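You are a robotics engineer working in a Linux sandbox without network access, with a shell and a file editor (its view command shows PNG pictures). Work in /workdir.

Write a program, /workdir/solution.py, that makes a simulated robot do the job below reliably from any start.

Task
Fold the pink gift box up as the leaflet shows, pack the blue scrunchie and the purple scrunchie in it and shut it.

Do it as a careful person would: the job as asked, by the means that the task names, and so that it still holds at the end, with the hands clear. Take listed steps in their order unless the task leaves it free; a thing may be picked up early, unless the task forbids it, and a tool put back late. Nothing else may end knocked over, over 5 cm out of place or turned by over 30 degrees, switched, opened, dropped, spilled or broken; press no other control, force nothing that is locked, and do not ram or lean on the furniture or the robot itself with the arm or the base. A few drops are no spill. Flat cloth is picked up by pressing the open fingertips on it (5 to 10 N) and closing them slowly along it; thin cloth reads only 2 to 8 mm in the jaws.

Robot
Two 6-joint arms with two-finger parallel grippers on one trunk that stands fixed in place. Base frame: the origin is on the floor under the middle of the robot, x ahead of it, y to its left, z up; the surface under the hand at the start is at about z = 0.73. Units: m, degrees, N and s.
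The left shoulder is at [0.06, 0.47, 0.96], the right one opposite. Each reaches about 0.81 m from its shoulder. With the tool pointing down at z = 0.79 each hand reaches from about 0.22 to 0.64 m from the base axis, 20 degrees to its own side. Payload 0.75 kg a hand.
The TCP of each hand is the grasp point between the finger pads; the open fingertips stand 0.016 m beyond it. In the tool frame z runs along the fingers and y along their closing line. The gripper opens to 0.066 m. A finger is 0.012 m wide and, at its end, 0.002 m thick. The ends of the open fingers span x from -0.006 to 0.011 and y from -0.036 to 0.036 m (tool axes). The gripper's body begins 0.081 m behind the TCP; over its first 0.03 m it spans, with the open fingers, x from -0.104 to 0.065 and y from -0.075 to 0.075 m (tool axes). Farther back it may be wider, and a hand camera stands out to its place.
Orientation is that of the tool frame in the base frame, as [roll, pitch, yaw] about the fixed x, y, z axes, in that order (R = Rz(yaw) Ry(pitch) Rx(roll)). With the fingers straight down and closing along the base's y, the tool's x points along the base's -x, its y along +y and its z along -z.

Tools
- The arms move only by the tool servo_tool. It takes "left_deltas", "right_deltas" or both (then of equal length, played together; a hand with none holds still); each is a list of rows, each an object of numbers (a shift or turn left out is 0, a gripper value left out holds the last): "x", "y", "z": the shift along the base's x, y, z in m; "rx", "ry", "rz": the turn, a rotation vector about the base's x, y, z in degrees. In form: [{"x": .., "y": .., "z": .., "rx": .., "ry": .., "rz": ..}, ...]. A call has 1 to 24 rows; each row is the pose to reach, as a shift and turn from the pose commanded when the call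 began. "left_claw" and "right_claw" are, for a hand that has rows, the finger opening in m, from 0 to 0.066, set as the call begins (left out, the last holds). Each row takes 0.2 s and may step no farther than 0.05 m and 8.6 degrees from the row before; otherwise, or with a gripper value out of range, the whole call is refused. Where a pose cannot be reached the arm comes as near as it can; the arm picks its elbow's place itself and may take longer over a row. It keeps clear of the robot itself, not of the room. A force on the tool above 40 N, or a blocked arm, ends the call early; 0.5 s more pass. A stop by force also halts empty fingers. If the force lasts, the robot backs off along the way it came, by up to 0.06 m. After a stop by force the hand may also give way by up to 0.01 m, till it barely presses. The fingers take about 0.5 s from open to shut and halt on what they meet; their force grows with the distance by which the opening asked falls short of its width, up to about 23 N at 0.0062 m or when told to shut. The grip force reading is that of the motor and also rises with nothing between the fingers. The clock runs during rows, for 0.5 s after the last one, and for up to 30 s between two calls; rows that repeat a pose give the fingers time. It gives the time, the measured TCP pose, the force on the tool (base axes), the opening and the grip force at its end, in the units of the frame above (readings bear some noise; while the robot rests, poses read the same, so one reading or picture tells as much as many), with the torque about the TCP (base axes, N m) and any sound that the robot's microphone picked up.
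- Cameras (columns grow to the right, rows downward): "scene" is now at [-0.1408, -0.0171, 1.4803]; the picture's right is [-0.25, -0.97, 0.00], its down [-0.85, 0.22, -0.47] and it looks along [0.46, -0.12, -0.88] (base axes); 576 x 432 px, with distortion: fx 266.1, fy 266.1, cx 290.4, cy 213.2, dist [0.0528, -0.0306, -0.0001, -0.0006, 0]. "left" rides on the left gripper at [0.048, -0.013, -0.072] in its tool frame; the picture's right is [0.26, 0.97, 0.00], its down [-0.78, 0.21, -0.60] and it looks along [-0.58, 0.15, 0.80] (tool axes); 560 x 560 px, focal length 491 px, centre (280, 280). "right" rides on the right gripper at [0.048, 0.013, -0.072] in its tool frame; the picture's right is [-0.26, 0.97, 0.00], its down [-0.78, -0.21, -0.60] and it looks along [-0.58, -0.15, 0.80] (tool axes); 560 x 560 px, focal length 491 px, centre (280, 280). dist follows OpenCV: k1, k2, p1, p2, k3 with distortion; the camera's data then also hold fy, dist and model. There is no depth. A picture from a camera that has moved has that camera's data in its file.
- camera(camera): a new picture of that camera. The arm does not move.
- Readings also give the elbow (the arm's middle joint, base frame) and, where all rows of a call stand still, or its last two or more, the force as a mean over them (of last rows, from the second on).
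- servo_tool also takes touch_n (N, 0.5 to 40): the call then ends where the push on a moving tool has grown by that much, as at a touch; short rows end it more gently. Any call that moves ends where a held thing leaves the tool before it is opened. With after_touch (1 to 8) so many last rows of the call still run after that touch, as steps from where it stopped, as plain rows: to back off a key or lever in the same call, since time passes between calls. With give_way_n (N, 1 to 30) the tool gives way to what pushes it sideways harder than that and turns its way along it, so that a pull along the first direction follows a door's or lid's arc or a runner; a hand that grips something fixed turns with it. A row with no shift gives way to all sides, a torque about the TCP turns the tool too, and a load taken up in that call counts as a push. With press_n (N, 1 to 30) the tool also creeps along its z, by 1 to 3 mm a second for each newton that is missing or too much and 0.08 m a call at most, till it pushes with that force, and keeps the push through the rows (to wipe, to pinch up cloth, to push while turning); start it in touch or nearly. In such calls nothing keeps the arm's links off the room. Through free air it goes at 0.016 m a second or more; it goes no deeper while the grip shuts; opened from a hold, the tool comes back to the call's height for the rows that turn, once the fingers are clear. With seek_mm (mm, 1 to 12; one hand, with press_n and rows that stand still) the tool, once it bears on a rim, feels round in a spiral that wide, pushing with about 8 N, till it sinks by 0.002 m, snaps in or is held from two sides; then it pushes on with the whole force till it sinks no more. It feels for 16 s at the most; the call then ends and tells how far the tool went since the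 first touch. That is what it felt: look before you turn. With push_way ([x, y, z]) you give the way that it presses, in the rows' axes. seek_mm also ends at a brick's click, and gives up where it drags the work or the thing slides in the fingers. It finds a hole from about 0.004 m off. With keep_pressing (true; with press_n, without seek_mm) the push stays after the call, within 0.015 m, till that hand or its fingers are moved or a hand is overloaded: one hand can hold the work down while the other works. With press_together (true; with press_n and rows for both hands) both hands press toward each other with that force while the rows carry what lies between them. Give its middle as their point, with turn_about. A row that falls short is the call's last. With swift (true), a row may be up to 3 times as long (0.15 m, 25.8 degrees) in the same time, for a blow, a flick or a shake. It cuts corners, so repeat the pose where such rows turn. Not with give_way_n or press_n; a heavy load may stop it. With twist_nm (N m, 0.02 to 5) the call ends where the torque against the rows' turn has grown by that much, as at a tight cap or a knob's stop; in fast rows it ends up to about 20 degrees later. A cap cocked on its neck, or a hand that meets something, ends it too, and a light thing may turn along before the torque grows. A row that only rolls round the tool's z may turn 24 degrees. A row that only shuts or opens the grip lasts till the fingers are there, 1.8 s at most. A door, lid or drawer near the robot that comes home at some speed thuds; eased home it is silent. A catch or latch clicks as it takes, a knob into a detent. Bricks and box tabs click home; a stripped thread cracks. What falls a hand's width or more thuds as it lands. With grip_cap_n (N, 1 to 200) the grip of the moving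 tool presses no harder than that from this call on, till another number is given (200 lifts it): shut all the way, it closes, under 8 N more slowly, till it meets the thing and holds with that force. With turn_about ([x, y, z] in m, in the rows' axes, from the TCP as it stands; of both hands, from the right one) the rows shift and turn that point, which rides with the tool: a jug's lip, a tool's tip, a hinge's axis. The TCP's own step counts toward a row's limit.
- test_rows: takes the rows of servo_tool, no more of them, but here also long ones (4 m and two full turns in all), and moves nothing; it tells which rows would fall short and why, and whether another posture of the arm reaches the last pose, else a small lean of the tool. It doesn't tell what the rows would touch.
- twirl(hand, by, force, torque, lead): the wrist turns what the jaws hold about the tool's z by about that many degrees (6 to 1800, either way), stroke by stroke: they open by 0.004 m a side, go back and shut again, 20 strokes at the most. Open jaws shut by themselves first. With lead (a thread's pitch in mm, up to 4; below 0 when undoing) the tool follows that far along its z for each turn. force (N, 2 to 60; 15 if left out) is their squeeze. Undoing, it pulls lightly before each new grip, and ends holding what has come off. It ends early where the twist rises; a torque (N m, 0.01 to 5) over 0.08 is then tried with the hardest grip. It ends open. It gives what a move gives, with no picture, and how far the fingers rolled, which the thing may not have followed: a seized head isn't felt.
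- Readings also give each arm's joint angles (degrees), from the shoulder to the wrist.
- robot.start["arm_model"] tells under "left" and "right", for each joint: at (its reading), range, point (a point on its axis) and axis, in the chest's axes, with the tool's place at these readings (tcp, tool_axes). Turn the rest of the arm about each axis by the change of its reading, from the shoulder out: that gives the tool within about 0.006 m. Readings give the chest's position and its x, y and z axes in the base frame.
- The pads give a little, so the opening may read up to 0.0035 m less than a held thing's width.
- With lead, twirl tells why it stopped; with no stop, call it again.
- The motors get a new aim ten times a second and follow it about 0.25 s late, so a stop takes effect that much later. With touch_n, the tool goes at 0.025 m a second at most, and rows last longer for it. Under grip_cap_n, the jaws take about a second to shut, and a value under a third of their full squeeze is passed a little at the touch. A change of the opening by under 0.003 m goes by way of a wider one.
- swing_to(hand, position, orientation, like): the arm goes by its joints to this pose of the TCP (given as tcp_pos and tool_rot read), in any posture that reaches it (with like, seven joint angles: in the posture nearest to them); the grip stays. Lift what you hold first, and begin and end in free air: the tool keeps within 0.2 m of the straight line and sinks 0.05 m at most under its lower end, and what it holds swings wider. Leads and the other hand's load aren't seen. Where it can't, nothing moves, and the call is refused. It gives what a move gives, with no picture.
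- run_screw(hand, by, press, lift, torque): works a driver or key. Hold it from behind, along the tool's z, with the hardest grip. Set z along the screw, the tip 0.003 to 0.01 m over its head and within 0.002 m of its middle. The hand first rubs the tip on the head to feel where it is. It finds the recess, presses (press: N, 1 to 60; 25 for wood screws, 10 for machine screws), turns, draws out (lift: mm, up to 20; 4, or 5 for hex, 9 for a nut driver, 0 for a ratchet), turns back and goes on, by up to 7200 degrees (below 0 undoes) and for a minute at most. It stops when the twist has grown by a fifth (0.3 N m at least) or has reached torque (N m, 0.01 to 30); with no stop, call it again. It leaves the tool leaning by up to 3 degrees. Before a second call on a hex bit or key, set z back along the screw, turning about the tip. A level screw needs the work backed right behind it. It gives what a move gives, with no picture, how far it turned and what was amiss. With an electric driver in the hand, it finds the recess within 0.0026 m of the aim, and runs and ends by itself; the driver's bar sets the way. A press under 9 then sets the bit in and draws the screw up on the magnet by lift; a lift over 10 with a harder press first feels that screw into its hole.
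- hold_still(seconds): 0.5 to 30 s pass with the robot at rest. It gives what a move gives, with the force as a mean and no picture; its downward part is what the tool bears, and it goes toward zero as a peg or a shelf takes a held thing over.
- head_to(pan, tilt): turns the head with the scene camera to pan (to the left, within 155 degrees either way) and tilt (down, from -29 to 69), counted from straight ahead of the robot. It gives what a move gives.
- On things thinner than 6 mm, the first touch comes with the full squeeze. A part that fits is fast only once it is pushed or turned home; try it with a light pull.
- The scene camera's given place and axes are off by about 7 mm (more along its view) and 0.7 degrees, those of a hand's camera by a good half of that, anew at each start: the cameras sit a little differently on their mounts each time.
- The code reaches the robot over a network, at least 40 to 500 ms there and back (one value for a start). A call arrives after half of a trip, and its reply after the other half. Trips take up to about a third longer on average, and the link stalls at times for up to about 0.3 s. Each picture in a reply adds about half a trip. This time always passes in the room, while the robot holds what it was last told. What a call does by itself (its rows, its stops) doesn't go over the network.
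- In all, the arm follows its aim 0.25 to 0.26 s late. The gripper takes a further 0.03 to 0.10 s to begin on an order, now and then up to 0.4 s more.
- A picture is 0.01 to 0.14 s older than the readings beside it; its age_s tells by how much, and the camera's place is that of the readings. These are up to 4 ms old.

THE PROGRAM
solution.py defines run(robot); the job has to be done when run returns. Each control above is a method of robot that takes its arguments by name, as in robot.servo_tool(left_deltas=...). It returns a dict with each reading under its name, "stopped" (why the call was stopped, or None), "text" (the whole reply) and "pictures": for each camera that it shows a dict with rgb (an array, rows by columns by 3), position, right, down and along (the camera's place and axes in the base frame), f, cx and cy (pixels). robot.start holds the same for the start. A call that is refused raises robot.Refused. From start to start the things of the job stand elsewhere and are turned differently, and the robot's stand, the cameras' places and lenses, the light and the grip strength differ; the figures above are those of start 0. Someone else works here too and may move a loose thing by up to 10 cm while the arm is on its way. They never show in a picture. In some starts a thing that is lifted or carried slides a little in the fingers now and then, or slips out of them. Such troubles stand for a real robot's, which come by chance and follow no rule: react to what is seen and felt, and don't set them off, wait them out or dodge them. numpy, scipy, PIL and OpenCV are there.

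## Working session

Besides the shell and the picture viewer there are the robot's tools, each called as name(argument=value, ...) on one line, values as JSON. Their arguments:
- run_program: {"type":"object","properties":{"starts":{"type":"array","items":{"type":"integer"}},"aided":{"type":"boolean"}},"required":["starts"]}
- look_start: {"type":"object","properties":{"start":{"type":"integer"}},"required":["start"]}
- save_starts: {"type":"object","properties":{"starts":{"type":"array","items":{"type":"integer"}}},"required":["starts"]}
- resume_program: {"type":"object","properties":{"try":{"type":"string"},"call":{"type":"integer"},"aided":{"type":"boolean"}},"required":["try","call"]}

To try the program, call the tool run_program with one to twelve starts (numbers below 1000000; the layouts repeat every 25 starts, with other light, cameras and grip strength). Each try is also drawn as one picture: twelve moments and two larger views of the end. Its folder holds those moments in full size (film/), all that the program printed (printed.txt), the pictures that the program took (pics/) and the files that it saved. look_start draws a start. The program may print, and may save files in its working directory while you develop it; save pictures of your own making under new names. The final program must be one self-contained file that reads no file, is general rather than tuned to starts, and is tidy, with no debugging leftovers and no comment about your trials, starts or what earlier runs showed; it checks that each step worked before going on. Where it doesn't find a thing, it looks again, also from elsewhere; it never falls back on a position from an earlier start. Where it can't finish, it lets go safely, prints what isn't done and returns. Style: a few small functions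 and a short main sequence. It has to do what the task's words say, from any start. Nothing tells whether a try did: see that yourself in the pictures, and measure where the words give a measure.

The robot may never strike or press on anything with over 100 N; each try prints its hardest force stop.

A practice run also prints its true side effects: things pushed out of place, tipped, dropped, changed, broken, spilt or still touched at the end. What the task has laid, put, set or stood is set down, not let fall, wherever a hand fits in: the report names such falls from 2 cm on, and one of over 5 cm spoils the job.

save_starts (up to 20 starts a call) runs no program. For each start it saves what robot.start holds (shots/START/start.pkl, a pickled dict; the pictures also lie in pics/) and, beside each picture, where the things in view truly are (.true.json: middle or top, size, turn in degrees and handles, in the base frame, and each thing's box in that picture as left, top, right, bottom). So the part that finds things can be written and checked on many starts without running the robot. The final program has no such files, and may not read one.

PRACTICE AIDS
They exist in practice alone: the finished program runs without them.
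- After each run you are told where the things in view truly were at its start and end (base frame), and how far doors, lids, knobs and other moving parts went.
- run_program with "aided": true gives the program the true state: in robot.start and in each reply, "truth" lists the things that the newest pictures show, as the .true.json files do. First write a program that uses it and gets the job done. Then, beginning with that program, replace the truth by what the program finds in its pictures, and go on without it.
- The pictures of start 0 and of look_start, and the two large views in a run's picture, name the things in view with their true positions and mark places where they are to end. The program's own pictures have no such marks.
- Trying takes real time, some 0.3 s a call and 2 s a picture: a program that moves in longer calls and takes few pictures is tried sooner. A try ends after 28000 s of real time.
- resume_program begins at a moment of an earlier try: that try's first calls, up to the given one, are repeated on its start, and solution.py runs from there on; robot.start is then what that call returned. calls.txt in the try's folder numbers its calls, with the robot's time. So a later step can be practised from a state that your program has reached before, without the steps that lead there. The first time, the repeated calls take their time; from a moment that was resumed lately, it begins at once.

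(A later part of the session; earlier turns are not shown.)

run_program(starts=[614,3003,3005,3006,3008,3010,3011,3014,3017,3019,3021,3024], aided=false)

```text
start 614: the program ran to its end; ended at 1173 s after 628 calls; force stops 0; side effects: none; picture: runs/072_start614/film.png
truly, at the start (base frame, m): pink gift box middle [0.367, -0.076, 0.731], turned 165.0 degrees; blue scrunchie middle [0.441, 0.239, 0.739], turned 97.0 degrees; pink gift box inside top [0.366, -0.078, 0.733], turned 165.0 degrees; purple scrunchie middle [0.391, -0.401, 0.739], turned 6.0 degrees; pink gift box wall top middle [0.398, 0.036, 0.731], turned to -0.0 degrees (shut 90.0, open 0.0); pink gift box front wall middle [0.39, 0.01, 0.731], turned to -0.0 degrees (shut 90.0, open 0.0); pink gift box inner wall middle [0.405, 0.063, 0.731], turned to -0.0 degrees (shut 90.0, open 0.0); pink gift box right front ear middle [0.284, 0.04, 0.731], turned to -0.0 degrees (shut 90.0, open 0.0); pink gift box right side middle [0.26, -0.047, 0.731], turned to -0.0 degrees (shut 90.0, open 0.0); pink gift box left lid wing middle [0.417, -0.271, 0.731], turned to 0.0 degrees (shut 90.0, open 0.0); pink gift box left front ear middle [0.498, -0.019, 0.731], turned to -0.0 degrees (shut 90.0, open 0.0); pink gift box lid flap middle [0.3, -0.318, 0.731], turned to 0.0 degrees (shut 90.0, open 0.0); pink gift box lid middle [0.321, -0.242, 0.731], turned to -0.0 degrees (shut 90.0, open 0.0); pink gift box left back ear middle [0.45, -0.19, 0.731], turned to 0.0 degrees (shut 90.0, open 0.0); pink gift box left side middle [0.474, -0.105, 0.731], turned to -0.0 degrees (shut 90.0, open 0.0); pink gift box back wall middle [0.343, -0.162, 0.731], turned to -0.0 degrees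 (shut 90.0, open 0.0)
truly, at the end (base frame, m): pink gift box middle [0.378, 0.036, 0.731], turned -180.0 degrees; blue shorts middle [0.301, 0.521, 0.748], its own corners (two of the hem, then the upper outer ends) [[0.313, 0.638, 0.76], [0.301, 0.49, 0.731], [0.29, 0.564, 0.732], [0.353, 0.592, 0.766]], the middle of its top edge [0.347, 0.614, 0.732], 30% lying open; folded blue shorts middle [0.549, 0.523, 0.753], turned -89.0 degrees; folded blue shorts middle [0.538, 0.512, 0.737], turned -91.0 degrees; pink gift box wall top middle [0.378, 0.097, 0.781], turned to 80.6 degrees (shut 90.0, open 0.0); pink gift box right front ear middle [0.321, 0.097, 0.756], turned to 89.6 degrees (shut 90.0, open 0.0); pink gift box front wall middle [0.378, 0.101, 0.756], turned to 89.5 degrees (shut 90.0, open 0.0); pink gift box inner wall middle [0.378, 0.093, 0.757], turned to 98.5 degrees (shut 90.0, open 0.0); pink gift box lid flap middle [0.378, 0.089, 0.759], turned to 86.6 degrees (shut 90.0, open 0.0); pink gift box right side middle [0.292, 0.036, 0.756], turned to 90.0 degrees (shut 90.0, open 0.0); pink gift box right lid wing middle [0.298, 0.031, 0.762], turned to 94.5 degrees (shut 90.0, open 0.0); pink gift box lid middle [0.378, 0.029, 0.78], turned to 93.1 degrees (shut 90.0, open 0.0); pink gift box back wall middle [0.379, -0.029, 0.756], turned to 87.6 degrees (shut 90.0, open 0.0); leaflet middle [0.628, -0.155, 0.863], turned -101.0 degrees; pink gift box left lid wing middle [0.459, 0.032, 0.762], turned to 94.8 degrees (shut 90.0, open 0.0); pink gift box left side middle [0.464, 0.037, 0.756], turned to 91.4 degrees (shut 90.0, open 0.0)
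truly, parts that move: pink gift box wall top turns from 90 (shut) to 0 (open) degrees: -0 at the start, -0.2 to 83.5 on the way, 80.6 at the end; pink gift box front wall turns from 90 (shut) to 0 (open) degrees: -0 at the start, -0.2 to 90.7 on the way, 89.5 at the end; pink gift box inner wall turns from 90 (shut) to 0 (open) degrees: -0 at the start, -0 to 155 on the way, 98.5 at the end; pink gift box right front ear turns from 90 (shut) to 0 (open) degrees: -0 at the start, -75.1 to 172 on the way, 89.6 at the end; pink gift box right side turns from 90 (shut) to 0 (open) degrees: -0 at the start, -0 to 160.3 on the way, 90 at the end; pink gift box left lid wing turns from 90 (shut) to 0 (open) degrees: 0 at the start, 0 to 172 on the way, 94.8 at the end; pink gift box left front ear turns from 90 (shut) to 0 (open) degrees: -0 at the start, -77.5 to 172 on the way, 89.6 at the end; pink gift box lid flap turns from 90 (shut) to 0 (open) degrees: 0 at the start, 0 to 143.2 on the way, 86.6 at the end

start 3003: the program ran to its end; ended at 961 s after 581 calls; force stops 0; side effects: none; picture: runs/072_start3003/film.png
truly, at the start (base frame, m): pink gift box middle [0.387, -0.13, 0.731], turned 11.0 degrees; blue scrunchie middle [0.395, 0.205, 0.739], turned 66.0 degrees; pink gift box inside top [0.387, -0.128, 0.733], turned 11.0 degrees; purple scrunchie middle [0.396, -0.389, 0.739], turned -81.0 degrees; pink gift box lid middle [0.354, 0.039, 0.731], turned to -0.0 degrees (shut 90.0, open 0.0); pink gift box inner wall middle [0.414, -0.272, 0.731], turned to -0.0 degrees (shut 90.0, open 0.0); pink gift box back wall middle [0.37, -0.043, 0.731], turned to -0.0 degrees (shut 90.0, open 0.0); pink gift box lid flap middle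 [0.339, 0.116, 0.731], turned to 0.0 degrees (shut 90.0, open 0.0); pink gift box wall top middle [0.409, -0.245, 0.731], turned to -0.0 degrees (shut 90.0, open 0.0); pink gift box right lid wing middle [0.452, 0.061, 0.731], turned to 0.0 degrees (shut 90.0, open 0.0); pink gift box left lid wing middle [0.255, 0.023, 0.731], turned to 0.0 degrees (shut 90.0, open 0.0); pink gift box front wall middle [0.404, -0.217, 0.731], turned to -0.0 degrees (shut 90.0, open 0.0); pink gift box right back ear middle [0.479, -0.022, 0.731], turned to 0.0 degrees (shut 90.0, open 0.0); pink gift box left back ear middle [0.261, -0.065, 0.731], turned to 0.0 degrees (shut 90.0, open 0.0); pink gift box right front ear middle [0.513, -0.197, 0.731], turned to -0.0 degrees (shut 90.0, open 0.0); pink gift box left front ear middle [0.295, -0.24, 0.731], turned to -0.0 degrees (shut 90.0, open 0.0)
truly, at the end (base frame, m): blue shorts middle [0.351, 0.521, 0.748], its own corners (two of the hem, then the upper outer ends) [[0.363, 0.638, 0.76], [0.351, 0.49, 0.731], [0.34, 0.564, 0.732], [0.403, 0.592, 0.766]], the middle of its top edge [0.397, 0.614, 0.732], 30% lying open; pink gift box wall top middle [0.38, -0.112, 0.781], turned to 78.8 degrees (shut 90.0, open 0.0); pink gift box front wall middle [0.38, -0.115, 0.756], turned to 89.5 degrees (shut 90.0, open 0.0); pink gift box inner wall middle [0.38, -0.108, 0.758], turned to 100.2 degrees (shut 90.0, open 0.0); pink gift box lid flap middle [0.38, -0.104, 0.759], turned to 86.4 degrees (shut 90.0, open 0.0); folded blue shorts middle [0.599, 0.523, 0.753], turned -89.0 degrees; folded blue shorts middle [0.588, 0.512, 0.737], turned -91.0 degrees; pink gift box left side middle [0.294, -0.05, 0.756], turned to 89.7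 degrees (shut 90.0, open 0.0); pink gift box left lid wing middle [0.3, -0.046, 0.762], turned to 93.2 degrees (shut 90.0, open 0.0); pink gift box lid middle [0.381, -0.044, 0.78], turned to 93.3 degrees (shut 90.0, open 0.0); pink gift box back wall middle [0.381, 0.014, 0.756], turned to 87.5 degrees (shut 90.0, open 0.0); pink gift box right lid wing middle [0.462, -0.047, 0.761], turned to 93.1 degrees (shut 90.0, open 0.0); pink gift box right side middle [0.467, -0.052, 0.756], turned to 91.4 degrees (shut 90.0, open 0.0)
truly, parts that move: pink gift box lid turns from 90 (shut) to 0 (open) degrees: -0 at the start, -0.1 to 93.4 on the way, 93.3 at the end; pink gift box inner wall turns from 90 (shut) to 0 (open) degrees: -0 at the start, -0 to 154.9 on the way, 100.2 at the end; pink gift box back wall turns from 90 (shut) to 0 (open) degrees: -0 at the start, -1 to 90.6 on the way, 87.5 at the end; pink gift box lid flap turns from 90 (shut) to 0 (open) degrees: 0 at the start, 0 to 142.1 on the way, 86.4 at the end; pink gift box wall top turns from 90 (shut) to 0 (open) degrees: -0 at the start, -0.2 to 82.7 on the way, 78.8 at the end; pink gift box right lid wing turns from 90 (shut) to 0 (open) degrees: 0 at the start, 0 to 172 on the way, 93.1 at the end; pink gift box left lid wing turns from 90 (shut) to 0 (open) degrees: 0 at the start, 0 to 172 on the way, 93.2 at the end; pink gift box front wall turns from 90 (shut) to 0 (open) degrees: -0 at the start, -0.2 to 90.6 on the way, 89.5 at the end

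start 3005: the program ran to its end; ended at 998 s after 602 calls; force stops 0; side effects: none; picture: runs/072_start3005/film.png
truly, at the start (base frame, m): pink gift box middle [0.462, -0.011, 0.731], turned 9.0 degrees; blue scrunchie middle [0.499, 0.383, 0.739], turned -45.0 degrees; pink gift box inside top [0.462, -0.009, 0.733], turned 9.0 degrees; purple scrunchie middle [0.554, -0.27, 0.739], turned -59.0 degrees; pink gift box left lid wing middle [0.337, 0.148, 0.731], turned to 0.0 degrees (shut 90.0, open 0.0); pink gift box left back ear middle [0.34, 0.06, 0.731], turned to 0.0 degrees (shut 90.0, open 0.0); pink gift box lid middle [0.437, 0.16, 0.731], turned to -0.0 degrees (shut 90.0, open 0.0); pink gift box lid flap middle [0.425, 0.238, 0.731], turned to 0.0 degrees (shut 90.0, open 0.0); pink gift box back wall middle [0.449, 0.077, 0.731], turned to -0.0 degrees (shut 90.0, open 0.0); pink gift box left side middle [0.352, -0.027, 0.731], turned to -0.0 degrees (shut 90.0, open 0.0); pink gift box right lid wing middle [0.535, 0.177, 0.731], turned to 0.0 degrees (shut 90.0, open 0.0); pink gift box right back ear middle [0.559, 0.093, 0.731], turned to 0.0 degrees (shut 90.0, open 0.0); pink gift box left front ear middle [0.366, -0.116, 0.731], turned to -0.0 degrees (shut 90.0, open 0.0); pink gift box right side middle [0.572, 0.006, 0.731], turned to -0.0 degrees (shut 90.0, open 0.0); pink gift box front wall middle [0.476, -0.098, 0.731], turned to -0.0 degrees (shut 90.0, open 0.0)
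truly, at the end (base frame, m): blue shorts middle [0.451, 0.621, 0.748], its own corners (two of the hem, then the upper outer ends) [[0.463, 0.738, 0.76], [0.452, 0.59, 0.731], [0.44, 0.664, 0.732], [0.503, 0.692, 0.766]], the middle of its top edge [0.497, 0.714, 0.732], 30% lying open; pink gift box wall top middle [0.368, -0.112, 0.781], turned to 80.9 degrees (shut 90.0, open 0.0); pink gift box inner wall middle [0.368, -0.108, 0.757], turned to 98.2 degrees (shut 90.0, open 0.0); pink gift box lid flap middle [0.368, -0.104, 0.76], turned to 87.1 degrees (shut 90.0, open 0.0); pink gift box left side middle [0.285, -0.047, 0.756], turned to 89.9 degrees (shut 90.0, open 0.0); pink gift box left lid wing middle [0.29, -0.043, 0.762], turned to 93.0 degrees (shut 90.0, open 0.0); pink gift box lid middle [0.371, -0.044, 0.78], turned to 92.6 degrees (shut 90.0, open 0.0); pink gift box right lid wing middle [0.452, -0.051, 0.762], turned to 93.4 degrees (shut 90.0, open 0.0); pink gift box right side middle [0.457, -0.055, 0.756], turned to 91.4 degrees (shut 90.0, open 0.0); pink gift box back wall middle [0.374, 0.014, 0.756], turned to 87.5 degrees (shut 90.0, open 0.0)
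truly, parts that move: pink gift box left lid wing turns from 90 (shut) to 0 (open) degrees: 0 at the start, 0 to 172 on the way, 93 at the end; pink gift box left back ear turns from 90 (shut) to 0 (open) degrees: 0 at the start, -75.8 to 172 on the way, 90.6 at the end; pink gift box lid turns from 90 (shut) to 0 (open) degrees: -0 at the start, -0.1 to 92.6 on the way, 92.6 at the end; pink gift box lid flap turns from 90 (shut) to 0 (open) degrees: 0 at the start, 0 to 139.9 on the way, 87.1 at the end; pink gift box back wall turns from 90 (shut) to 0 (open) degrees: -0 at the start, -1 to 90.6 on the way, 87.5 at the end; pink gift box left side turns from 90 (shut) to 0 (open) degrees: -0 at the start, -0 to 160.9 on the way, 89.9 at the end; pink gift box right lid wing turns from 90 (shut) to 0 (open) degrees: 0 at the start, 0 to 172 on the way, 93.4 at the end; pink gift box right back ear turns from 90 (shut) to 0 (open) degrees: 0 at the start, -76.9 to 172 on the way, 91 at the end

start 3006: the program ran to its end; ended at 1128 s after 578 calls; force stops 0; side effects: none; picture: runs/072_start3006/film.png
truly, at the start (base frame, m): pink gift box middle [0.414, 0.01, 0.731], turned -24.0 degrees; blue scrunchie middle [0.428, 0.401, 0.739], turned -90.0 degrees; pink gift box inside top [0.415, 0.011, 0.733], turned -24.0 degrees; purple scrunchie middle [0.545, -0.28, 0.739], turned -51.0 degrees; pink gift box inner wall middle [0.356, -0.122, 0.731], turned to -0.0 degrees (shut 90.0, open 0.0); pink gift box wall top middle [0.367, -0.097, 0.731], turned to -0.0 degrees (shut 90.0, open 0.0); pink gift box front wall middle [0.378, -0.072, 0.731], turned to -0.0 degrees (shut 90.0, open 0.0); pink gift box right front ear middle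 [0.479, -0.118, 0.731], turned to -0.0 degrees (shut 90.0, open 0.0); pink gift box left front ear middle [0.276, -0.028, 0.731], turned to -0.0 degrees (shut 90.0, open 0.0); pink gift box right side middle [0.516, -0.035, 0.731], turned to -0.0 degrees (shut 90.0, open 0.0); pink gift box left back ear middle [0.348, 0.135, 0.731], turned to 0.0 degrees (shut 90.0, open 0.0); pink gift box left side middle [0.313, 0.055, 0.731], turned to -0.0 degrees (shut 90.0, open 0.0); pink gift box left lid wing middle [0.394, 0.21, 0.731], turned to 0.0 degrees (shut 90.0, open 0.0); pink gift box back wall middle [0.45, 0.091, 0.731], turned to -0.0 degrees (shut 90.0, open 0.0); pink gift box right back ear middle [0.551, 0.045, 0.731], turned to 0.0 degrees (shut 90.0, open 0.0); leaflet middle [0.707, -0.073, 0.863], turned -89.0 degrees
truly, at the end (base frame, m): blue shorts middle [0.401, 0.621, 0.748], its own corners (two of the hem, then the upper outer ends) [[0.413, 0.738, 0.76], [0.402, 0.59, 0.731], [0.39, 0.664, 0.732], [0.453, 0.692, 0.766]], the middle of its top edge [0.447, 0.714, 0.732], 30% lying open; pink gift box wall top middle [0.368, -0.11, 0.781], turned to 82.0 degrees (shut 90.0, open 0.0); pink gift box inner wall middle [0.368, -0.106, 0.757], turned to 97.1 degrees (shut 90.0, open 0.0); pink gift box lid flap middle [0.369, -0.102, 0.76], turned to 87.2 degrees (shut 90.0, open 0.0); pink gift box left side middle [0.283, -0.048, 0.756], turned to 90.0 degrees (shut 90.0, open 0.0); pink gift box left lid wing middle [0.289, -0.044, 0.762], turned to 95.2 degrees (shut 90.0, open 0.0); pink gift box lid middle [0.369, -0.042, 0.78], turned to 92.5 degrees (shut 90.0, open 0.0); pink gift box right lid wing middle [0.45, -0.046, 0.762], turned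 to 94.9 degrees (shut 90.0, open 0.0); pink gift box right side middle [0.455, -0.05, 0.756], turned to 91.4 degrees (shut 90.0, open 0.0)
truly, parts that move: pink gift box inner wall turns from 90 (shut) to 0 (open) degrees: -0 at the start, -0 to 154.9 on the way, 97.1 at the end; pink gift box wall top turns from 90 (shut) to 0 (open) degrees: -0 at the start, -0.1 to 83 on the way, 82 at the end; pink gift box front wall turns from 90 (shut) to 0 (open) degrees: -0 at the start, -0.2 to 90.7 on the way, 89.5 at the end; pink gift box right front ear turns from 90 (shut) to 0 (open) degrees: -0 at the start, -76.3 to 171.5 on the way, 89.6 at the end; pink gift box left front ear turns from 90 (shut) to 0 (open) degrees: -0 at the start, -77.5 to 172 on the way, 89.6 at the end; pink gift box right side turns from 90 (shut) to 0 (open) degrees: -0 at the start, -0 to 160.4 on the way, 91.4 at the end; pink gift box left back ear turns from 90 (shut) to 0 (open) degrees: 0 at the start, -76 to 172 on the way, 91.1 at the end; pink gift box left side turns from 90 (shut) to 0 (open) degrees: -0 at the start, -0 to 160.9 on the way, 90 at the end

start 3008: the program ran to its end; ended at 1024 s after 555 calls; force stops 0; side effects: none; picture: runs/072_start3008/film.png
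truly, at the start (base frame, m): pink gift box middle [0.424, -0.109, 0.731], turned -8.0 degrees; blue scrunchie middle [0.604, 0.128, 0.739], turned 148.0 degrees; pink gift box inside top [0.424, -0.108, 0.733], turned -8.0 degrees; purple scrunchie middle [0.496, -0.373, 0.739], turned 30.0 degrees; pink gift box inner wall middle [0.402, -0.252, 0.731], turned to -0.0 degrees (shut 90.0, open 0.0); pink gift box wall top middle [0.406, -0.225, 0.731], turned to -0.0 degrees (shut 90.0, open 0.0); pink gift box left lid wing middle [0.35, 0.079, 0.731], turned to 0.0 degrees (shut 90.0, open 0.0); pink gift box front wall middle [0.41, -0.197, 0.731], turned to -0.0 degrees (shut 90.0, open 0.0); pink gift box left back ear middle [0.327, -0.006, 0.731], turned to 0.0 degrees (shut 90.0, open 0.0); pink gift box right front ear middle [0.52, -0.215, 0.731], turned to -0.0 degrees (shut 90.0, open 0.0); pink gift box lid middle [0.449, 0.061, 0.731], turned to -0.0 degrees (shut 90.0, open 0.0); pink gift box lid flap middle [0.461, 0.139, 0.731], turned to 0.0 degrees (shut 90.0, open 0.0); pink gift box left front ear middle [0.3, -0.182, 0.731], turned to -0.0 degrees (shut 90.0, open 0.0); pink gift box back wall middle [0.437, -0.021, 0.731], turned to -0.0 degrees (shut 90.0, open 0.0); pink gift box right side middle [0.533, -0.126, 0.731], turned to -0.0 degrees (shut 90.0, open 0.0); pink gift box left side middle [0.314, -0.093, 0.731], turned to -0.0 degrees (shut 90.0, open 0.0)
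truly, at the end (base frame, m): blue shorts middle [0.401, 0.521, 0.748], its own corners (two of the hem, then the upper outer ends) [[0.413, 0.638, 0.76], [0.401, 0.49, 0.731], [0.39, 0.564, 0.732], [0.453, 0.592, 0.766]], the middle of its top edge [0.447, 0.614, 0.732], 30% lying open; pink gift box wall top middle [0.374, -0.102, 0.781], turned to 80.8 degrees (shut 90.0, open 0.0); pink gift box front wall middle [0.374, -0.105, 0.756], turned to 89.5 degrees (shut 90.0, open 0.0); pink gift box inner wall middle [0.374, -0.098, 0.757], turned to 98.3 degrees (shut 90.0, open 0.0); pink gift box lid flap middle [0.374, -0.094, 0.761], turned to 87.5 degrees (shut 90.0, open 0.0); pink gift box left side middle [0.287, -0.041, 0.756], turned to 89.8 degrees (shut 90.0, open 0.0); pink gift box left lid wing middle [0.293, -0.037, 0.763], turned to 94.1 degrees (shut 90.0, open 0.0); pink gift box lid middle [0.374, -0.034, 0.781], turned to 92.2 degrees (shut 90.0, open 0.0); folded blue shorts middle [0.649, 0.523, 0.753], turned -89.0 degrees; folded blue shorts middle [0.638, 0.512, 0.737], turned -91.0 degrees; pink gift box back wall middle [0.374, 0.024, 0.756], turned to 87.5 degrees (shut 90.0, open 0.0); pink gift box right lid wing middle [0.455, -0.037, 0.763], turned to 94.0 degrees (shut 90.0, open 0.0); pink gift box right side middle [0.46, -0.041, 0.756], turned to 91.4 degrees (shut 90.0, open 0.0)
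truly, parts that move: pink gift box inner wall turns from 90 (shut) to 0 (open) degrees: -0 at the start, -0 to 155 on the way, 98.3 at the end; pink gift box wall top turns from 90 (shut) to 0 (open) degrees: -0 at the start, -0.3 to 82.9 on the way, 80.8 at the end; pink gift box left lid wing turns from 90 (shut) to 0 (open) degrees: 0 at the start, 0 to 172 on the way, 94.1 at the end; pink gift box front wall turns from 90 (shut) to 0 (open) degrees: -0 at the start, -0.2 to 90.7 on the way, 89.5 at the end; pink gift box left back ear turns from 90 (shut) to 0 (open) degrees: 0 at the start, -77.3 to 172 on the way, 90.5 at the end; pink gift box right front ear turns from 90 (shut) to 0 (open) degrees: -0 at the start, -76.3 to 172 on the way, 89.6 at the end; pink gift box lid turns from 90 (shut) to 0 (open) degrees: -0 at the start, -0.1 to 92.8 on the way, 92.2 at the end; pink gift box lid flap turns from 90 (shut) to 0 (open) degrees: 0 at the start, 0 to 142.8 on the way, 87.5 at the end

start 3010: the program ran to its end; ended at 1005 s after 607 calls; force stops 1, the hardest at 40 N; side effects: none; picture: runs/072_start3010/film.png
truly, at the start (base frame, m): pink gift box middle [0.338, 0.017, 0.731], turned 42.0 degrees; blue scrunchie middle [0.397, 0.248, 0.739], turned -91.0 degrees; pink gift box inside top [0.337, 0.018, 0.733], turned 42.0 degrees; purple scrunchie middle [0.369, -0.265, 0.739], turned -25.0 degrees; pink gift box right back ear middle [0.362, 0.157, 0.731], turned to 0.0 degrees (shut 90.0, open 0.0); pink gift box right side middle [0.421, 0.091, 0.731], turned to -0.0 degrees (shut 90.0, open 0.0); pink gift box right lid wing middle [0.295, 0.214, 0.731], turned to 0.0 degrees (shut 90.0, open 0.0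); pink gift box back wall middle [0.279, 0.083, 0.731], turned to -0.0 degrees (shut 90.0, open 0.0); pink gift box right front ear middle [0.481, 0.024, 0.731], turned to -0.0 degrees (shut 90.0, open 0.0); pink gift box lid middle [0.223, 0.145, 0.731], turned to -0.0 degrees (shut 90.0, open 0.0); pink gift box left front ear middle [0.316, -0.124, 0.731], turned to -0.0 degrees (shut 90.0, open 0.0); pink gift box front wall middle [0.397, -0.049, 0.731], turned to -0.0 degrees (shut 90.0, open 0.0); pink gift box inner wall middle [0.434, -0.09, 0.731], turned to -0.0 degrees (shut 90.0, open 0.0); pink gift box wall top middle [0.416, -0.07, 0.731], turned to -0.0 degrees (shut 90.0, open 0.0); pink gift box lid flap middle [0.17, 0.204, 0.731], turned to 0.0 degrees (shut 90.0, open 0.0); pink gift box left side middle [0.255, -0.057, 0.731], turned to 0.0 degrees (shut 90.0, open 0.0)
truly, at the end (base frame, m): blue shorts middle [0.301, 0.571, 0.748], its own corners (two of the hem, then the upper outer ends) [[0.313, 0.688, 0.76], [0.301, 0.54, 0.731], [0.29, 0.614, 0.732], [0.353, 0.642, 0.766]], the middle of its top edge [0.347, 0.664, 0.732], 30% lying open; pink gift box wall top middle [0.371, -0.106, 0.781], turned to 81.1 degrees (shut 90.0, open 0.0); pink gift box inner wall middle [0.371, -0.102, 0.757], turned to 98.0 degrees (shut 90.0, open 0.0); pink gift box lid flap middle [0.371, -0.098, 0.763], turned to 88.1 degrees (shut 90.0, open 0.0); folded blue shorts middle [0.549, 0.573, 0.753], turned -89.0 degrees; folded blue shorts middle [0.538, 0.562, 0.737], turned -91.0 degrees; pink gift box left side middle [0.284, -0.045, 0.756], turned to 89.9 degrees (shut 90.0, open 0.0); pink gift box left lid wing middle [0.29, -0.041, 0.764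], turned to 93.3 degrees (shut 90.0, open 0.0); pink gift box lid middle [0.371, -0.038, 0.782], turned to 91.5 degrees (shut 90.0, open 0.0); pink gift box back wall middle [0.371, 0.02, 0.756], turned to 87.4 degrees (shut 90.0, open 0.0); pink gift box right lid wing middle [0.452, -0.041, 0.764], turned to 93.5 degrees (shut 90.0, open 0.0)
truly, parts that move: pink gift box right back ear turns from 90 (shut) to 0 (open) degrees: 0 at the start, -76.4 to 172 on the way, 91.2 at the end; pink gift box right side turns from 90 (shut) to 0 (open) degrees: -0 at the start, -0 to 160.5 on the way, 91.4 at the end; pink gift box right lid wing turns from 90 (shut) to 0 (open) degrees: 0 at the start, 0 to 172 on the way, 93.5 at the end; pink gift box back wall turns from 90 (shut) to 0 (open) degrees: -0 at the start, -1.1 to 90.6 on the way, 87.4 at the end; pink gift box right front ear turns from 90 (shut) to 0 (open) degrees: -0 at the start, -76 to 172 on the way, 89.6 at the end; pink gift box lid turns from 90 (shut) to 0 (open) degrees: -0 at the start, -0.2 to 92.6 on the way, 91.5 at the end; pink gift box left front ear turns from 90 (shut) to 0 (open) degrees: -0 at the start, -74.6 to 172 on the way, 89.6 at the end; pink gift box front wall turns from 90 (shut) to 0 (open) degrees: -0 at the start, -0.2 to 90.6 on the way, 89.5 at the end

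start 3011: the program ran to its end; ended at 952 s after 562 calls; force stops 0; side effects: none; picture: runs/072_start3011/film.png
truly, at the start (base frame, m): pink gift box middle [0.396, -0.097, 0.731], turned 14.0 degrees; blue scrunchie middle [0.481, 0.373, 0.739], turned 119.0 degrees; pink gift box inside top [0.396, -0.095, 0.733], turned 14.0 degrees; purple scrunchie middle [0.455, -0.324, 0.739], turned -163.0 degrees; pink gift box right lid wing middle [0.45, 0.098, 0.731], turned to 0.0 degrees (shut 90.0, open 0.0); pink gift box lid middle [0.354, 0.07, 0.731], turned to -0.0 degrees (shut 90.0, open 0.0); pink gift box lid flap middle [0.334, 0.147, 0.731], turned to 0.0 degrees (shut 90.0, open 0.0); pink gift box right back ear middle [0.482, 0.016, 0.731], turned to 0.0 degrees (shut 90.0, open 0.0); pink gift box back wall middle [0.375, -0.011, 0.731], turned to -0.0 degrees (shut 90.0, open 0.0); pink gift box left front ear middle [0.311, -0.211, 0.731], turned to -0.0 degrees (shut 90.0, open 0.0); pink gift box wall top middle [0.425, -0.21, 0.731], turned to -0.0 degrees (shut 90.0, open 0.0); pink gift box left lid wing middle [0.256, 0.048, 0.731], turned to 0.0 degrees (shut 90.0, open 0.0); pink gift box front wall middle [0.418, -0.183, 0.731], turned to -0.0 degrees (shut 90.0, open 0.0); pink gift box inner wall middle [0.432, -0.236, 0.731], turned to -0.0 degrees (shut 90.0, open 0.0); pink gift box left side middle [0.289, -0.124, 0.731], turned to -0.0 degrees (shut 90.0, open 0.0); pink gift box right side middle [0.504, -0.069, 0.731], turned to -0.0 degrees (shut 90.0, open 0.0)
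truly, at the end (base frame, m): blue shorts middle [0.351, 0.571, 0.748], its own corners (two of the hem, then the upper outer ends) [[0.363, 0.688, 0.76], [0.351, 0.54, 0.731], [0.34, 0.614, 0.732], [0.403, 0.642, 0.766]], the middle of its top edge [0.397, 0.664, 0.732], 30% lying open; pink gift box wall top middle [0.377, -0.105, 0.781], turned to 80.8 degrees (shut 90.0, open 0.0); pink gift box front wall middle [0.377, -0.108, 0.756], turned to 89.5 degrees (shut 90.0, open 0.0); pink gift box inner wall middle [0.377, -0.101, 0.757], turned to 98.3 degrees (shut 90.0, open 0.0); pink gift box lid flap middle [0.377, -0.096, 0.759], turned to 86.5 degrees (shut 90.0, open 0.0); folded blue shorts middle [0.599, 0.573, 0.753], turned -89.0 degrees; folded blue shorts middle [0.588, 0.562, 0.737], turned -91.0 degrees; pink gift box left side middle [0.292, -0.042, 0.756], turned to 89.9 degrees (shut 90.0, open 0.0); pink gift box left lid wing middle [0.297, -0.038, 0.762], turned to 93.1 degrees (shut 90.0, open 0.0); pink gift box lid middle [0.378, -0.037, 0.78], turned to 93.3 degrees (shut 90.0, open 0.0); pink gift box back wall middle [0.379, 0.022, 0.756], turned to 87.6 degrees (shut 90.0, open 0.0); pink gift box right lid wing middle [0.459, -0.041, 0.761], turned to 93.4 degrees (shut 90.0, open 0.0); pink gift box right side middle [0.464, -0.045, 0.756], turned to 91.4 degrees (shut 90.0, open 0.0)
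truly, parts that move: pink gift box right lid wing turns from 90 (shut) to 0 (open) degrees: 0 at the start, 0 to 172 on the way, 93.4 at the end; pink gift box lid turns from 90 (shut) to 0 (open) degrees: -0 at the start, -0.6 to 93.3 on the way, 93.3 at the end; pink gift box lid flap turns from 90 (shut) to 0 (open) degrees: 0 at the start, 0 to 143.8 on the way, 86.5 at the end; pink gift box right back ear turns from 90 (shut) to 0 (open) degrees: 0 at the start, -78.8 to 172 on the way, 91 at the end; pink gift box back wall turns from 90 (shut) to 0 (open) degrees: -0 at the start, -1.1 to 90.6 on the way, 87.6 at the end; pink gift box left front ear turns from 90 (shut) to 0 (open) degrees: -0 at the start, -72.3 to 172 on the way, 89.6 at the end; pink gift box wall top turns from 90 (shut) to 0 (open) degrees: -0 at the start, -0.2 to 82.4 on the way, 80.8 at the end; pink gift box left lid wing turns from 90 (shut) to 0 (open) degrees: 0 at the start, 0 to 172 on the way, 93.1 at the end

start 3014: the program ran to its end; ended at 1028 s after 596 calls; force stops 0; side effects: none; picture: runs/072_start3014/film.png
truly, at the start (base frame, m): pink gift box middle [0.367, -0.076, 0.731], turned 165.0 degrees; blue scrunchie middle [0.441, 0.239, 0.739], turned 97.0 degrees; pink gift box inside top [0.366, -0.078, 0.733], turned 165.0 degrees; purple scrunchie middle [0.391, -0.401, 0.739], turned 6.0 degrees; pink gift box inner wall middle [0.405, 0.063, 0.731], turned to -0.0 degrees (shut 90.0, open 0.0); pink gift box wall top middle [0.398, 0.036, 0.731], turned to -0.0 degrees (shut 90.0, open 0.0); pink gift box front wall middle [0.39, 0.01, 0.731], turned to -0.0 degrees (shut 90.0, open 0.0); pink gift box right front ear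 middle [0.284, 0.04, 0.731], turned to -0.0 degrees (shut 90.0, open 0.0); pink gift box left front ear middle [0.498, -0.019, 0.731], turned to -0.0 degrees (shut 90.0, open 0.0); pink gift box right side middle [0.26, -0.047, 0.731], turned to -0.0 degrees (shut 90.0, open 0.0); pink gift box left side middle [0.474, -0.105, 0.731], turned to -0.0 degrees (shut 90.0, open 0.0); pink gift box lid middle [0.321, -0.242, 0.731], turned to -0.0 degrees (shut 90.0, open 0.0); pink gift box lid flap middle [0.3, -0.318, 0.731], turned to 0.0 degrees (shut 90.0, open 0.0); pink gift box left lid wing middle [0.417, -0.271, 0.731], turned to 0.0 degrees (shut 90.0, open 0.0); pink gift box back wall middle [0.343, -0.162, 0.731], turned to -0.0 degrees (shut 90.0, open 0.0); pink gift box left back ear middle [0.45, -0.19, 0.731], turned to 0.0 degrees (shut 90.0, open 0.0)
truly, at the end (base frame, m): blue shorts middle [0.301, 0.521, 0.748], its own corners (two of the hem, then the upper outer ends) [[0.313, 0.638, 0.76], [0.301, 0.49, 0.731], [0.29, 0.564, 0.732], [0.353, 0.592, 0.766]], the middle of its top edge [0.347, 0.614, 0.732], 30% lying open; pink gift box wall top middle [0.37, 0.109, 0.781], turned to 81.4 degrees (shut 90.0, open 0.0); folded blue shorts middle [0.549, 0.523, 0.753], turned -89.0 degrees; folded blue shorts middle [0.538, 0.512, 0.737], turned -91.0 degrees; pink gift box front wall middle [0.37, 0.113, 0.756], turned to 89.5 degrees (shut 90.0, open 0.0); pink gift box inner wall middle [0.37, 0.106, 0.757], turned to 97.6 degrees (shut 90.0, open 0.0); pink gift box lid flap middle [0.37, 0.101, 0.757], turned to 85.5 degrees (shut 90.0, open 0.0); pink gift box right side middle [0.285, 0.046, 0.756], turned to 89.8 degrees (shut 90.0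, open 0.0); pink gift box lid middle [0.372, 0.041, 0.779], turned to 94.2 degrees (shut 90.0, open 0.0); pink gift box left side middle [0.457, 0.051, 0.756], turned to 91.4 degrees (shut 90.0, open 0.0); pink gift box left lid wing middle [0.453, 0.046, 0.76], turned to 92.9 degrees (shut 90.0, open 0.0); pink gift box back wall middle [0.373, -0.017, 0.756], turned to 87.6 degrees (shut 90.0, open 0.0); leaflet middle [0.628, -0.155, 0.863], turned -101.0 degrees
truly, parts that move: pink gift box inner wall turns from 90 (shut) to 0 (open) degrees: -0 at the start, -0 to 154.9 on the way, 97.6 at the end; pink gift box wall top turns from 90 (shut) to 0 (open) degrees: -0 at the start, -0.2 to 83.9 on the way, 81.4 at the end; pink gift box front wall turns from 90 (shut) to 0 (open) degrees: -0 at the start, -0.3 to 90.6 on the way, 89.5 at the end; pink gift box right front ear turns from 90 (shut) to 0 (open) degrees: -0 at the start, -75.3 to 172 on the way, 89.6 at the end; pink gift box left front ear turns from 90 (shut) to 0 (open) degrees: -0 at the start, -78.2 to 172 on the way, 89.6 at the end; pink gift box right side turns from 90 (shut) to 0 (open) degrees: -0 at the start, -0 to 160.6 on the way, 89.8 at the end; pink gift box left side turns from 90 (shut) to 0 (open) degrees: -0 at the start, -0 to 161.1 on the way, 91.4 at the end; pink gift box lid turns from 90 (shut) to 0 (open) degrees: -0 at the start, -0.2 to 94.2 on the way, 94.2 at the end

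start 3017: the program ran to its end; ended at 1201 s after 603 calls; force stops 1, the hardest at 40 N; side effects: none; picture: runs/072_start3017/film.png
truly, at the start (base frame, m): pink gift box middle [0.399, -0.029, 0.731], turned 172.0 degrees; blue scrunchie middle [0.441, 0.269, 0.739], turned 91.0 degrees; pink gift box inside top [0.399, -0.031, 0.733], turned 172.0 degrees; purple scrunchie middle [0.648, -0.208, 0.739], turned -22.0 degrees; pink gift box right front ear middle [0.302, 0.076, 0.731], turned to -0.0 degrees (shut 90.0, open 0.0); pink gift box inner wall middle [0.42, 0.114, 0.731], turned to 0.0 degrees (shut 90.0, open 0.0); pink gift box wall top middle [0.416, 0.086, 0.731], turned to -0.0 degrees (shut 90.0, open 0.0); pink gift box front wall middle [0.412, 0.059, 0.731], turned to -0.0 degrees (shut 90.0, open 0.0); pink gift box right back ear middle [0.276, -0.1, 0.731], turned to 0.0 degrees (shut 90.0, open 0.0); pink gift box right lid wing middle [0.274, -0.187, 0.731], turned to 0.0 degrees (shut 90.0, open 0.0); pink gift box back wall middle [0.386, -0.117, 0.731], turned to -0.0 degrees (shut 90.0, open 0.0); pink gift box lid middle [0.373, -0.199, 0.731], turned to -0.0 degrees (shut 90.0, open 0.0); pink gift box right side middle [0.289, -0.013, 0.731], turned to -0.0 degrees (shut 90.0, open 0.0); pink gift box lid flap middle [0.362, -0.277, 0.731], turned to 0.0 degrees (shut 90.0, open 0.0); pink gift box left front ear middle [0.522, 0.044, 0.731], turned to -0.0 degrees (shut 90.0, open 0.0); pink gift box left lid wing middle [0.472, -0.217, 0.731], turned to 0.0 degrees (shut 90.0, open 0.0)
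truly, at the end (base frame, m): pink gift box middle [0.371, 0.047, 0.731], turned -180.0 degrees; blue shorts middle [0.401, 0.621, 0.748], its own corners (two of the hem, then the upper outer ends) [[0.413, 0.738, 0.76], [0.402, 0.59, 0.731], [0.39, 0.664, 0.732], [0.453, 0.692, 0.766]], the middle of its top edge [0.447, 0.714, 0.732], 30% lying open; pink gift box wall top middle [0.371, 0.108, 0.781], turned to 78.6 degrees (shut 90.0, open 0.0); pink gift box right front ear middle [0.314, 0.107, 0.756], turned to 89.6 degrees (shut 90.0, open 0.0); pink gift box front wall middle [0.371, 0.111, 0.756], turned to 89.5 degrees (shut 90.0, open 0.0); pink gift box inner wall middle [0.371, 0.104, 0.758], turned to 100.4 degrees (shut 90.0, open 0.0); pink gift box lid flap middle [0.371, 0.099, 0.759], turned to 86.5 degrees (shut 90.0, open 0.0); pink gift box right side middle [0.285, 0.046, 0.756], turned to 89.9 degrees (shut 90.0, open 0.0); pink gift box right lid wing middle [0.291, 0.042, 0.761], turned to 94.6 degrees (shut 90.0, open 0.0); pink gift box lid middle [0.371, 0.04, 0.78], turned to 93.2 degrees (shut 90.0, open 0.0); pink gift box left lid wing middle [0.452, 0.043, 0.762], turned to 95.5 degrees (shut 90.0, open 0.0); pink gift box left side middle [0.457, 0.047, 0.756], turned to 91.4 degrees (shut 90.0, open 0.0); pink gift box back wall middle [0.372, -0.019, 0.756], turned to 87.6 degrees (shut 90.0, open 0.0)
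truly, parts that move: pink gift box right front ear turns from 90 (shut) to 0 (open) degrees: -0 at the start, -76.6 to 172 on the way, 89.6 at the end; pink gift box inner wall turns from 90 (shut) to 0 (open) degrees: 0 at the start, 0 to 154.9 on the way, 100.4 at the end; pink gift box wall top turns from 90 (shut) to 0 (open) degrees: -0 at the start, -0.1 to 80.1 on the way, 78.6 at the end; pink gift box front wall turns from 90 (shut) to 0 (open) degrees: -0 at the start, -0.2 to 90.7 on the way, 89.5 at the end; pink gift box right back ear turns from 90 (shut) to 0 (open) degrees: 0 at the start, -78 to 172 on the way, 91.3 at the end; pink gift box right lid wing turns from 90 (shut) to 0 (open) degrees: 0 at the start, 0 to 172 on the way, 94.6 at the end; pink gift box back wall turns from 90 (shut) to 0 (open) degrees: -0 at the start, -1.1 to 90.7 on the way, 87.6 at the end; pink gift box lid turns from 90 (shut) to 0 (open) degrees: -0 at the start, -0.1 to 94.2 on the way, 93.2 at the end

start 3019: the program ran to its end; ended at 208 s after 125 calls; force stops 0; side effects: none; picture: runs/072_start3019/film.png
truly, at the start (base frame, m): pink gift box middle [0.343, 0.157, 0.731], turned -171.0 degrees; blue scrunchie middle [0.531, 0.397, 0.739], turned -154.0 degrees; pink gift box inside top [0.344, 0.155, 0.733], turned -171.0 degrees; purple scrunchie middle [0.393, -0.177, 0.739], turned -90.0 degrees; pink gift box right lid wing middle [0.271, -0.032, 0.731], turned to 0.0 degrees (shut 90.0, open 0.0); pink gift box lid middle [0.369, -0.013, 0.731], turned to -0.0 degrees (shut 90.0, open 0.0); pink gift box lid flap middle [0.381, -0.091, 0.731], turned to 0.0 degrees (shut 90.0, open 0.0); pink gift box right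 back ear middle [0.247, 0.053, 0.731], turned to 0.0 degrees (shut 90.0, open 0.0); pink gift box back wall middle [0.357, 0.069, 0.731], turned to -0.0 degrees (shut 90.0, open 0.0); pink gift box left lid wing middle [0.469, -0.001, 0.731], turned to 0.0 degrees (shut 90.0, open 0.0); pink gift box right side middle [0.233, 0.14, 0.731], turned to -0.0 degrees (shut 90.0, open 0.0); pink gift box inner wall middle [0.321, 0.299, 0.731], turned to -0.0 degrees (shut 90.0, open 0.0); pink gift box left front ear middle [0.439, 0.263, 0.731], turned to -0.0 degrees (shut 90.0, open 0.0); pink gift box wall top middle [0.326, 0.272, 0.731], turned to -0.0 degrees (shut 90.0, open 0.0); pink gift box left back ear middle [0.466, 0.086, 0.731], turned to 0.0 degrees (shut 90.0, open 0.0); pink gift box front wall middle [0.33, 0.245, 0.731], turned to -0.0 degrees (shut 90.0, open 0.0)
truly, at the end (base frame, m): pink gift box middle [0.343, 0.157, 0.731], turned -171.0 degrees; blue scrunchie middle [0.531, 0.397, 0.739], turned -154.0 degrees; pink gift box inside top [0.344, 0.155, 0.733], turned -171.0 degrees; purple scrunchie middle [0.575, -0.164, 0.739], turned -104.0 degrees; pink gift box inner wall middle [0.321, 0.299, 0.731], turned to -0.0 degrees (shut 90.0, open 0.0); pink gift box wall top middle [0.326, 0.272, 0.731], turned to -0.0 degrees (shut 90.0, open 0.0); pink gift box front wall middle [0.33, 0.245, 0.731], turned to -0.0 degrees (shut 90.0, open 0.0); pink gift box right front ear middle [0.22, 0.229, 0.731], turned to -0.0 degrees (shut 90.0, open 0.0); pink gift box left front ear middle [0.439, 0.263, 0.731], turned to -0.0 degrees (shut 90.0, open 0.0); pink gift box right side middle [0.233, 0.14, 0.731], turned to -0.0 degrees (shut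 90.0, open 0.0); blue shorts middle [0.351, 0.671, 0.748], its own corners (two of the hem, then the upper outer ends) [[0.363, 0.788, 0.76], [0.352, 0.64, 0.731], [0.34, 0.714, 0.732], [0.403, 0.742, 0.766]], the middle of its top edge [0.397, 0.764, 0.732], 30% lying open; pink gift box left side middle [0.453, 0.174, 0.731], turned to -0.0 degrees (shut 90.0, open 0.0); pink gift box lid flap middle [0.381, -0.091, 0.731], turned to 0.0 degrees (shut 90.0, open 0.0); pink gift box back wall middle [0.357, 0.069, 0.731], turned to -0.0 degrees (shut 90.0, open 0.0); pink gift box right back ear middle [0.247, 0.053, 0.731], turned to 0.0 degrees (shut 90.0, open 0.0); pink gift box left back ear middle [0.466, 0.086, 0.731], turned to 0.0 degrees (shut 90.0, open 0.0)
truly, parts that move: pink gift box right lid wing turns from 90 (shut) to 0 (open) degrees: 0 at the start, 0 to 0 on the way, 0 at the end; pink gift box lid turns from 90 (shut) to 0 (open) degrees: -0 at the start, -0 to -0 on the way, -0 at the end; pink gift box lid flap turns from 90 (shut) to 0 (open) degrees: 0 at the start, 0 to 0 on the way, 0 at the end; pink gift box right back ear turns from 90 (shut) to 0 (open) degrees: 0 at the start, 0 to 0 on the way, 0 at the end; pink gift box back wall turns from 90 (shut) to 0 (open) degrees: -0 at the start, -0 to -0 on the way, -0 at the end; pink gift box left lid wing turns from 90 (shut) to 0 (open) degrees: 0 at the start, 0 to 0 on the way, 0 at the end; pink gift box right side turns from 90 (shut) to 0 (open) degrees: -0 at the start, -0 to -0 on the way, -0 at the end; pink gift box inner wall turns from 90 (shut) to 0 (open) degrees: -0 at the start, -0 to -0 on the way, -0 at the end
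Stopped (Unfinished: moving the purple scrunchie aside). Not done: clearing the table, the sides, the ears, the inner wall, the front wall, the wings, the flap, the back wall, the scrunchies, the lid.

start 3021: the program ran to its end; ended at 1057 s after 600 calls; force stops 0; side effects: none; picture: runs/072_start3021/film.png
truly, at the start (base frame, m): pink gift box middle [0.451, 0.027, 0.731], turned -15.0 degrees; blue scrunchie middle [0.544, 0.461, 0.739], turned 12.0 degrees; pink gift box inside top [0.452, 0.028, 0.733], turned -15.0 degrees; purple scrunchie middle [0.334, -0.208, 0.739], turned 138.0 degrees; pink gift box left lid wing middle [0.4, 0.222, 0.731], turned to 0.0 degrees (shut 90.0, open 0.0); pink gift box left back ear middle [0.367, 0.141, 0.731], turned to 0.0 degrees (shut 90.0, open 0.0); pink gift box lid middle [0.496, 0.193, 0.731], turned to -0.0 degrees (shut 90.0, open 0.0); pink gift box back wall middle [0.474, 0.113, 0.731], turned to -0.0 degrees (shut 90.0, open 0.0); pink gift box left side middle [0.344, 0.056, 0.731], turned to -0.0 degrees (shut 90.0, open 0.0); pink gift box lid flap middle [0.516, 0.269, 0.731], turned to 0.0 degrees (shut 90.0, open 0.0); pink gift box right lid wing middle [0.593, 0.17, 0.731], turned to 0.0 degrees (shut 90.0, open 0.0); pink gift box left front ear middle [0.321, -0.031, 0.731], turned to -0.0 degrees (shut 90.0, open 0.0); pink gift box inner wall middle [0.414, -0.112, 0.731], turned to -0.0 degrees (shut 90.0, open 0.0); pink gift box wall top middle [0.421, -0.086, 0.731], turned to -0.0 degrees (shut 90.0, open 0.0); pink gift box right back ear middle [0.581, 0.083, 0.731], turned to 0.0 degrees (shut 90.0, open 0.0); pink gift box front wall middle [0.428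, -0.059, 0.731], turned to -0.0 degrees (shut 90.0, open 0.0)
truly, at the end (base frame, m): pink gift box wall top middle [0.373, -0.108, 0.781], turned to 79.4 degrees (shut 90.0, open 0.0); blue shorts middle [0.401, 0.671, 0.748], its own corners (two of the hem, then the upper outer ends) [[0.413, 0.788, 0.76], [0.402, 0.64, 0.731], [0.39, 0.714, 0.732], [0.453, 0.742, 0.766]], the middle of its top edge [0.447, 0.764, 0.732], 30% lying open; pink gift box inner wall middle [0.373, -0.104, 0.758], turned to 99.6 degrees (shut 90.0, open 0.0); pink gift box lid flap middle [0.373, -0.1, 0.756], turned to 85.2 degrees (shut 90.0, open 0.0); pink gift box left side middle [0.287, -0.045, 0.756], turned to 90.1 degrees (shut 90.0, open 0.0); pink gift box lid middle [0.374, -0.04, 0.778], turned to 94.5 degrees (shut 90.0, open 0.0); pink gift box back wall middle [0.375, 0.018, 0.756], turned to 87.6 degrees (shut 90.0, open 0.0); pink gift box right side middle [0.46, -0.049, 0.756], turned to 91.4 degrees (shut 90.0, open 0.0); pink gift box right lid wing middle [0.455, -0.044, 0.76], turned to 93.7 degrees (shut 90.0, open 0.0)
truly, parts that move: pink gift box left lid wing turns from 90 (shut) to 0 (open) degrees: 0 at the start, 0 to 172 on the way, 93.8 at the end; pink gift box left back ear turns from 90 (shut) to 0 (open) degrees: 0 at the start, -77.9 to 172 on the way, 90.4 at the end; pink gift box lid turns from 90 (shut) to 0 (open) degrees: -0 at the start, -0.2 to 94.5 on the way, 94.5 at the end; pink gift box back wall turns from 90 (shut) to 0 (open) degrees: -0 at the start, -1.1 to 90.7 on the way, 87.6 at the end; pink gift box left side turns from 90 (shut) to 0 (open) degrees: -0 at the start, -0 to 161 on the way, 90.1 at the end; pink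 gift box lid flap turns from 90 (shut) to 0 (open) degrees: 0 at the start, 0 to 143.8 on the way, 85.2 at the end; pink gift box right lid wing turns from 90 (shut) to 0 (open) degrees: 0 at the start, 0 to 172 on the way, 93.7 at the end; pink gift box left front ear turns from 90 (shut) to 0 (open) degrees: -0 at the start, -77.9 to 172 on the way, 89.6 at the end

start 3024: the program ran to its end; ended at 1111 s after 593 calls; force stops 0; side effects: none; picture: runs/072_start3024/film.png
truly, at the start (base frame, m): pink gift box middle [0.398, 0.094, 0.731], turned -172.0 degrees; blue scrunchie middle [0.393, 0.399, 0.739], turned -21.0 degrees; pink gift box inside top [0.399, 0.092, 0.733], turned -172.0 degrees; purple scrunchie middle [0.378, -0.23, 0.739], turned -110.0 degrees; pink gift box right lid wing middle [0.324, -0.094, 0.731], turned to 0.0 degrees (shut 90.0, open 0.0); pink gift box right back ear middle [0.301, -0.009, 0.731], turned to 0.0 degrees (shut 90.0, open 0.0); pink gift box inner wall middle [0.378, 0.237, 0.731], turned to -0.0 degrees (shut 90.0, open 0.0); pink gift box wall top middle [0.382, 0.21, 0.731], turned to -0.0 degrees (shut 90.0, open 0.0); pink gift box lid middle [0.423, -0.076, 0.731], turned to -0.0 degrees (shut 90.0, open 0.0); pink gift box back wall middle [0.411, 0.006, 0.731], turned to -0.0 degrees (shut 90.0, open 0.0); pink gift box right side middle [0.288, 0.078, 0.731], turned to -0.0 degrees (shut 90.0, open 0.0); pink gift box front wall middle [0.386, 0.182, 0.731], turned to -0.0 degrees (shut 90.0, open 0.0); pink gift box lid flap middle [0.434, -0.155, 0.731], turned to 0.0 degrees (shut 90.0, open 0.0); pink gift box left front ear middle [0.495, 0.199, 0.731], turned to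 -0.0 degrees (shut 90.0, open 0.0); pink gift box right front ear middle [0.276, 0.167, 0.731], turned to -0.0 degrees (shut 90.0, open 0.0); pink gift box left lid wing middle [0.523, -0.065, 0.731], turned to 0.0 degrees (shut 90.0, open 0.0)
truly, at the end (base frame, m): pink gift box middle [0.375, 0.049, 0.731], turned -179.0 degrees; blue shorts middle [0.351, 0.621, 0.748], its own corners (two of the hem, then the upper outer ends) [[0.363, 0.738, 0.76], [0.352, 0.59, 0.731], [0.34, 0.664, 0.732], [0.403, 0.692, 0.766]], the middle of its top edge [0.397, 0.714, 0.732], 30% lying open; pink gift box wall top middle [0.374, 0.11, 0.781], turned to 79.3 degrees (shut 90.0, open 0.0); pink gift box front wall middle [0.374, 0.114, 0.756], turned to 89.5 degrees (shut 90.0, open 0.0); pink gift box inner wall middle [0.374, 0.107, 0.758], turned to 99.7 degrees (shut 90.0, open 0.0); pink gift box lid flap middle [0.374, 0.102, 0.761], turned to 87.6 degrees (shut 90.0, open 0.0); pink gift box right side middle [0.289, 0.048, 0.756], turned to 89.9 degrees (shut 90.0, open 0.0); pink gift box right lid wing middle [0.294, 0.044, 0.763], turned to 92.7 degrees (shut 90.0, open 0.0); pink gift box lid middle [0.375, 0.042, 0.781], turned to 92.0 degrees (shut 90.0, open 0.0); folded blue shorts middle [0.6, 0.623, 0.753], turned -89.0 degrees; folded blue shorts middle [0.588, 0.612, 0.737], turned -91.0 degrees; pink gift box back wall middle [0.377, -0.016, 0.756], turned to 87.6 degrees (shut 90.0, open 0.0); pink gift box left side middle [0.461, 0.051, 0.756], turned to 91.4 degrees (shut 90.0, open 0.0)
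truly, parts that move: pink gift box right lid wing turns from 90 (shut) to 0 (open) degrees: 0 at the start, 0 to 172 on the way, 92.7 at the end; pink gift box right back ear turns from 90 (shut) to 0 (open) degrees: 0 at the start, -77.9 to 172 on the way, 91.3 at the end; pink gift box inner wall turns from 90 (shut) to 0 (open) degrees: -0 at the start, -0 to 153.6 on the way, 99.7 at the end; pink gift box wall top turns from 90 (shut) to 0 (open) degrees: -0 at the start, -0.3 to 82.2 on the way, 79.3 at the end; pink gift box lid turns from 90 (shut) to 0 (open) degrees: -0 at the start, -0.2 to 92.6 on the way, 92 at the end; pink gift box back wall turns from 90 (shut) to 0 (open) degrees: -0 at the start, -0.9 to 90.7 on the way, 87.6 at the end; pink gift box right side turns from 90 (shut) to 0 (open) degrees: -0 at the start, -0 to 161 on the way, 89.9 at the end; pink gift box front wall turns from 90 (shut) to 0 (open) degrees: -0 at the start, -0.2 to 90.7 on the way, 89.5 at the end
```

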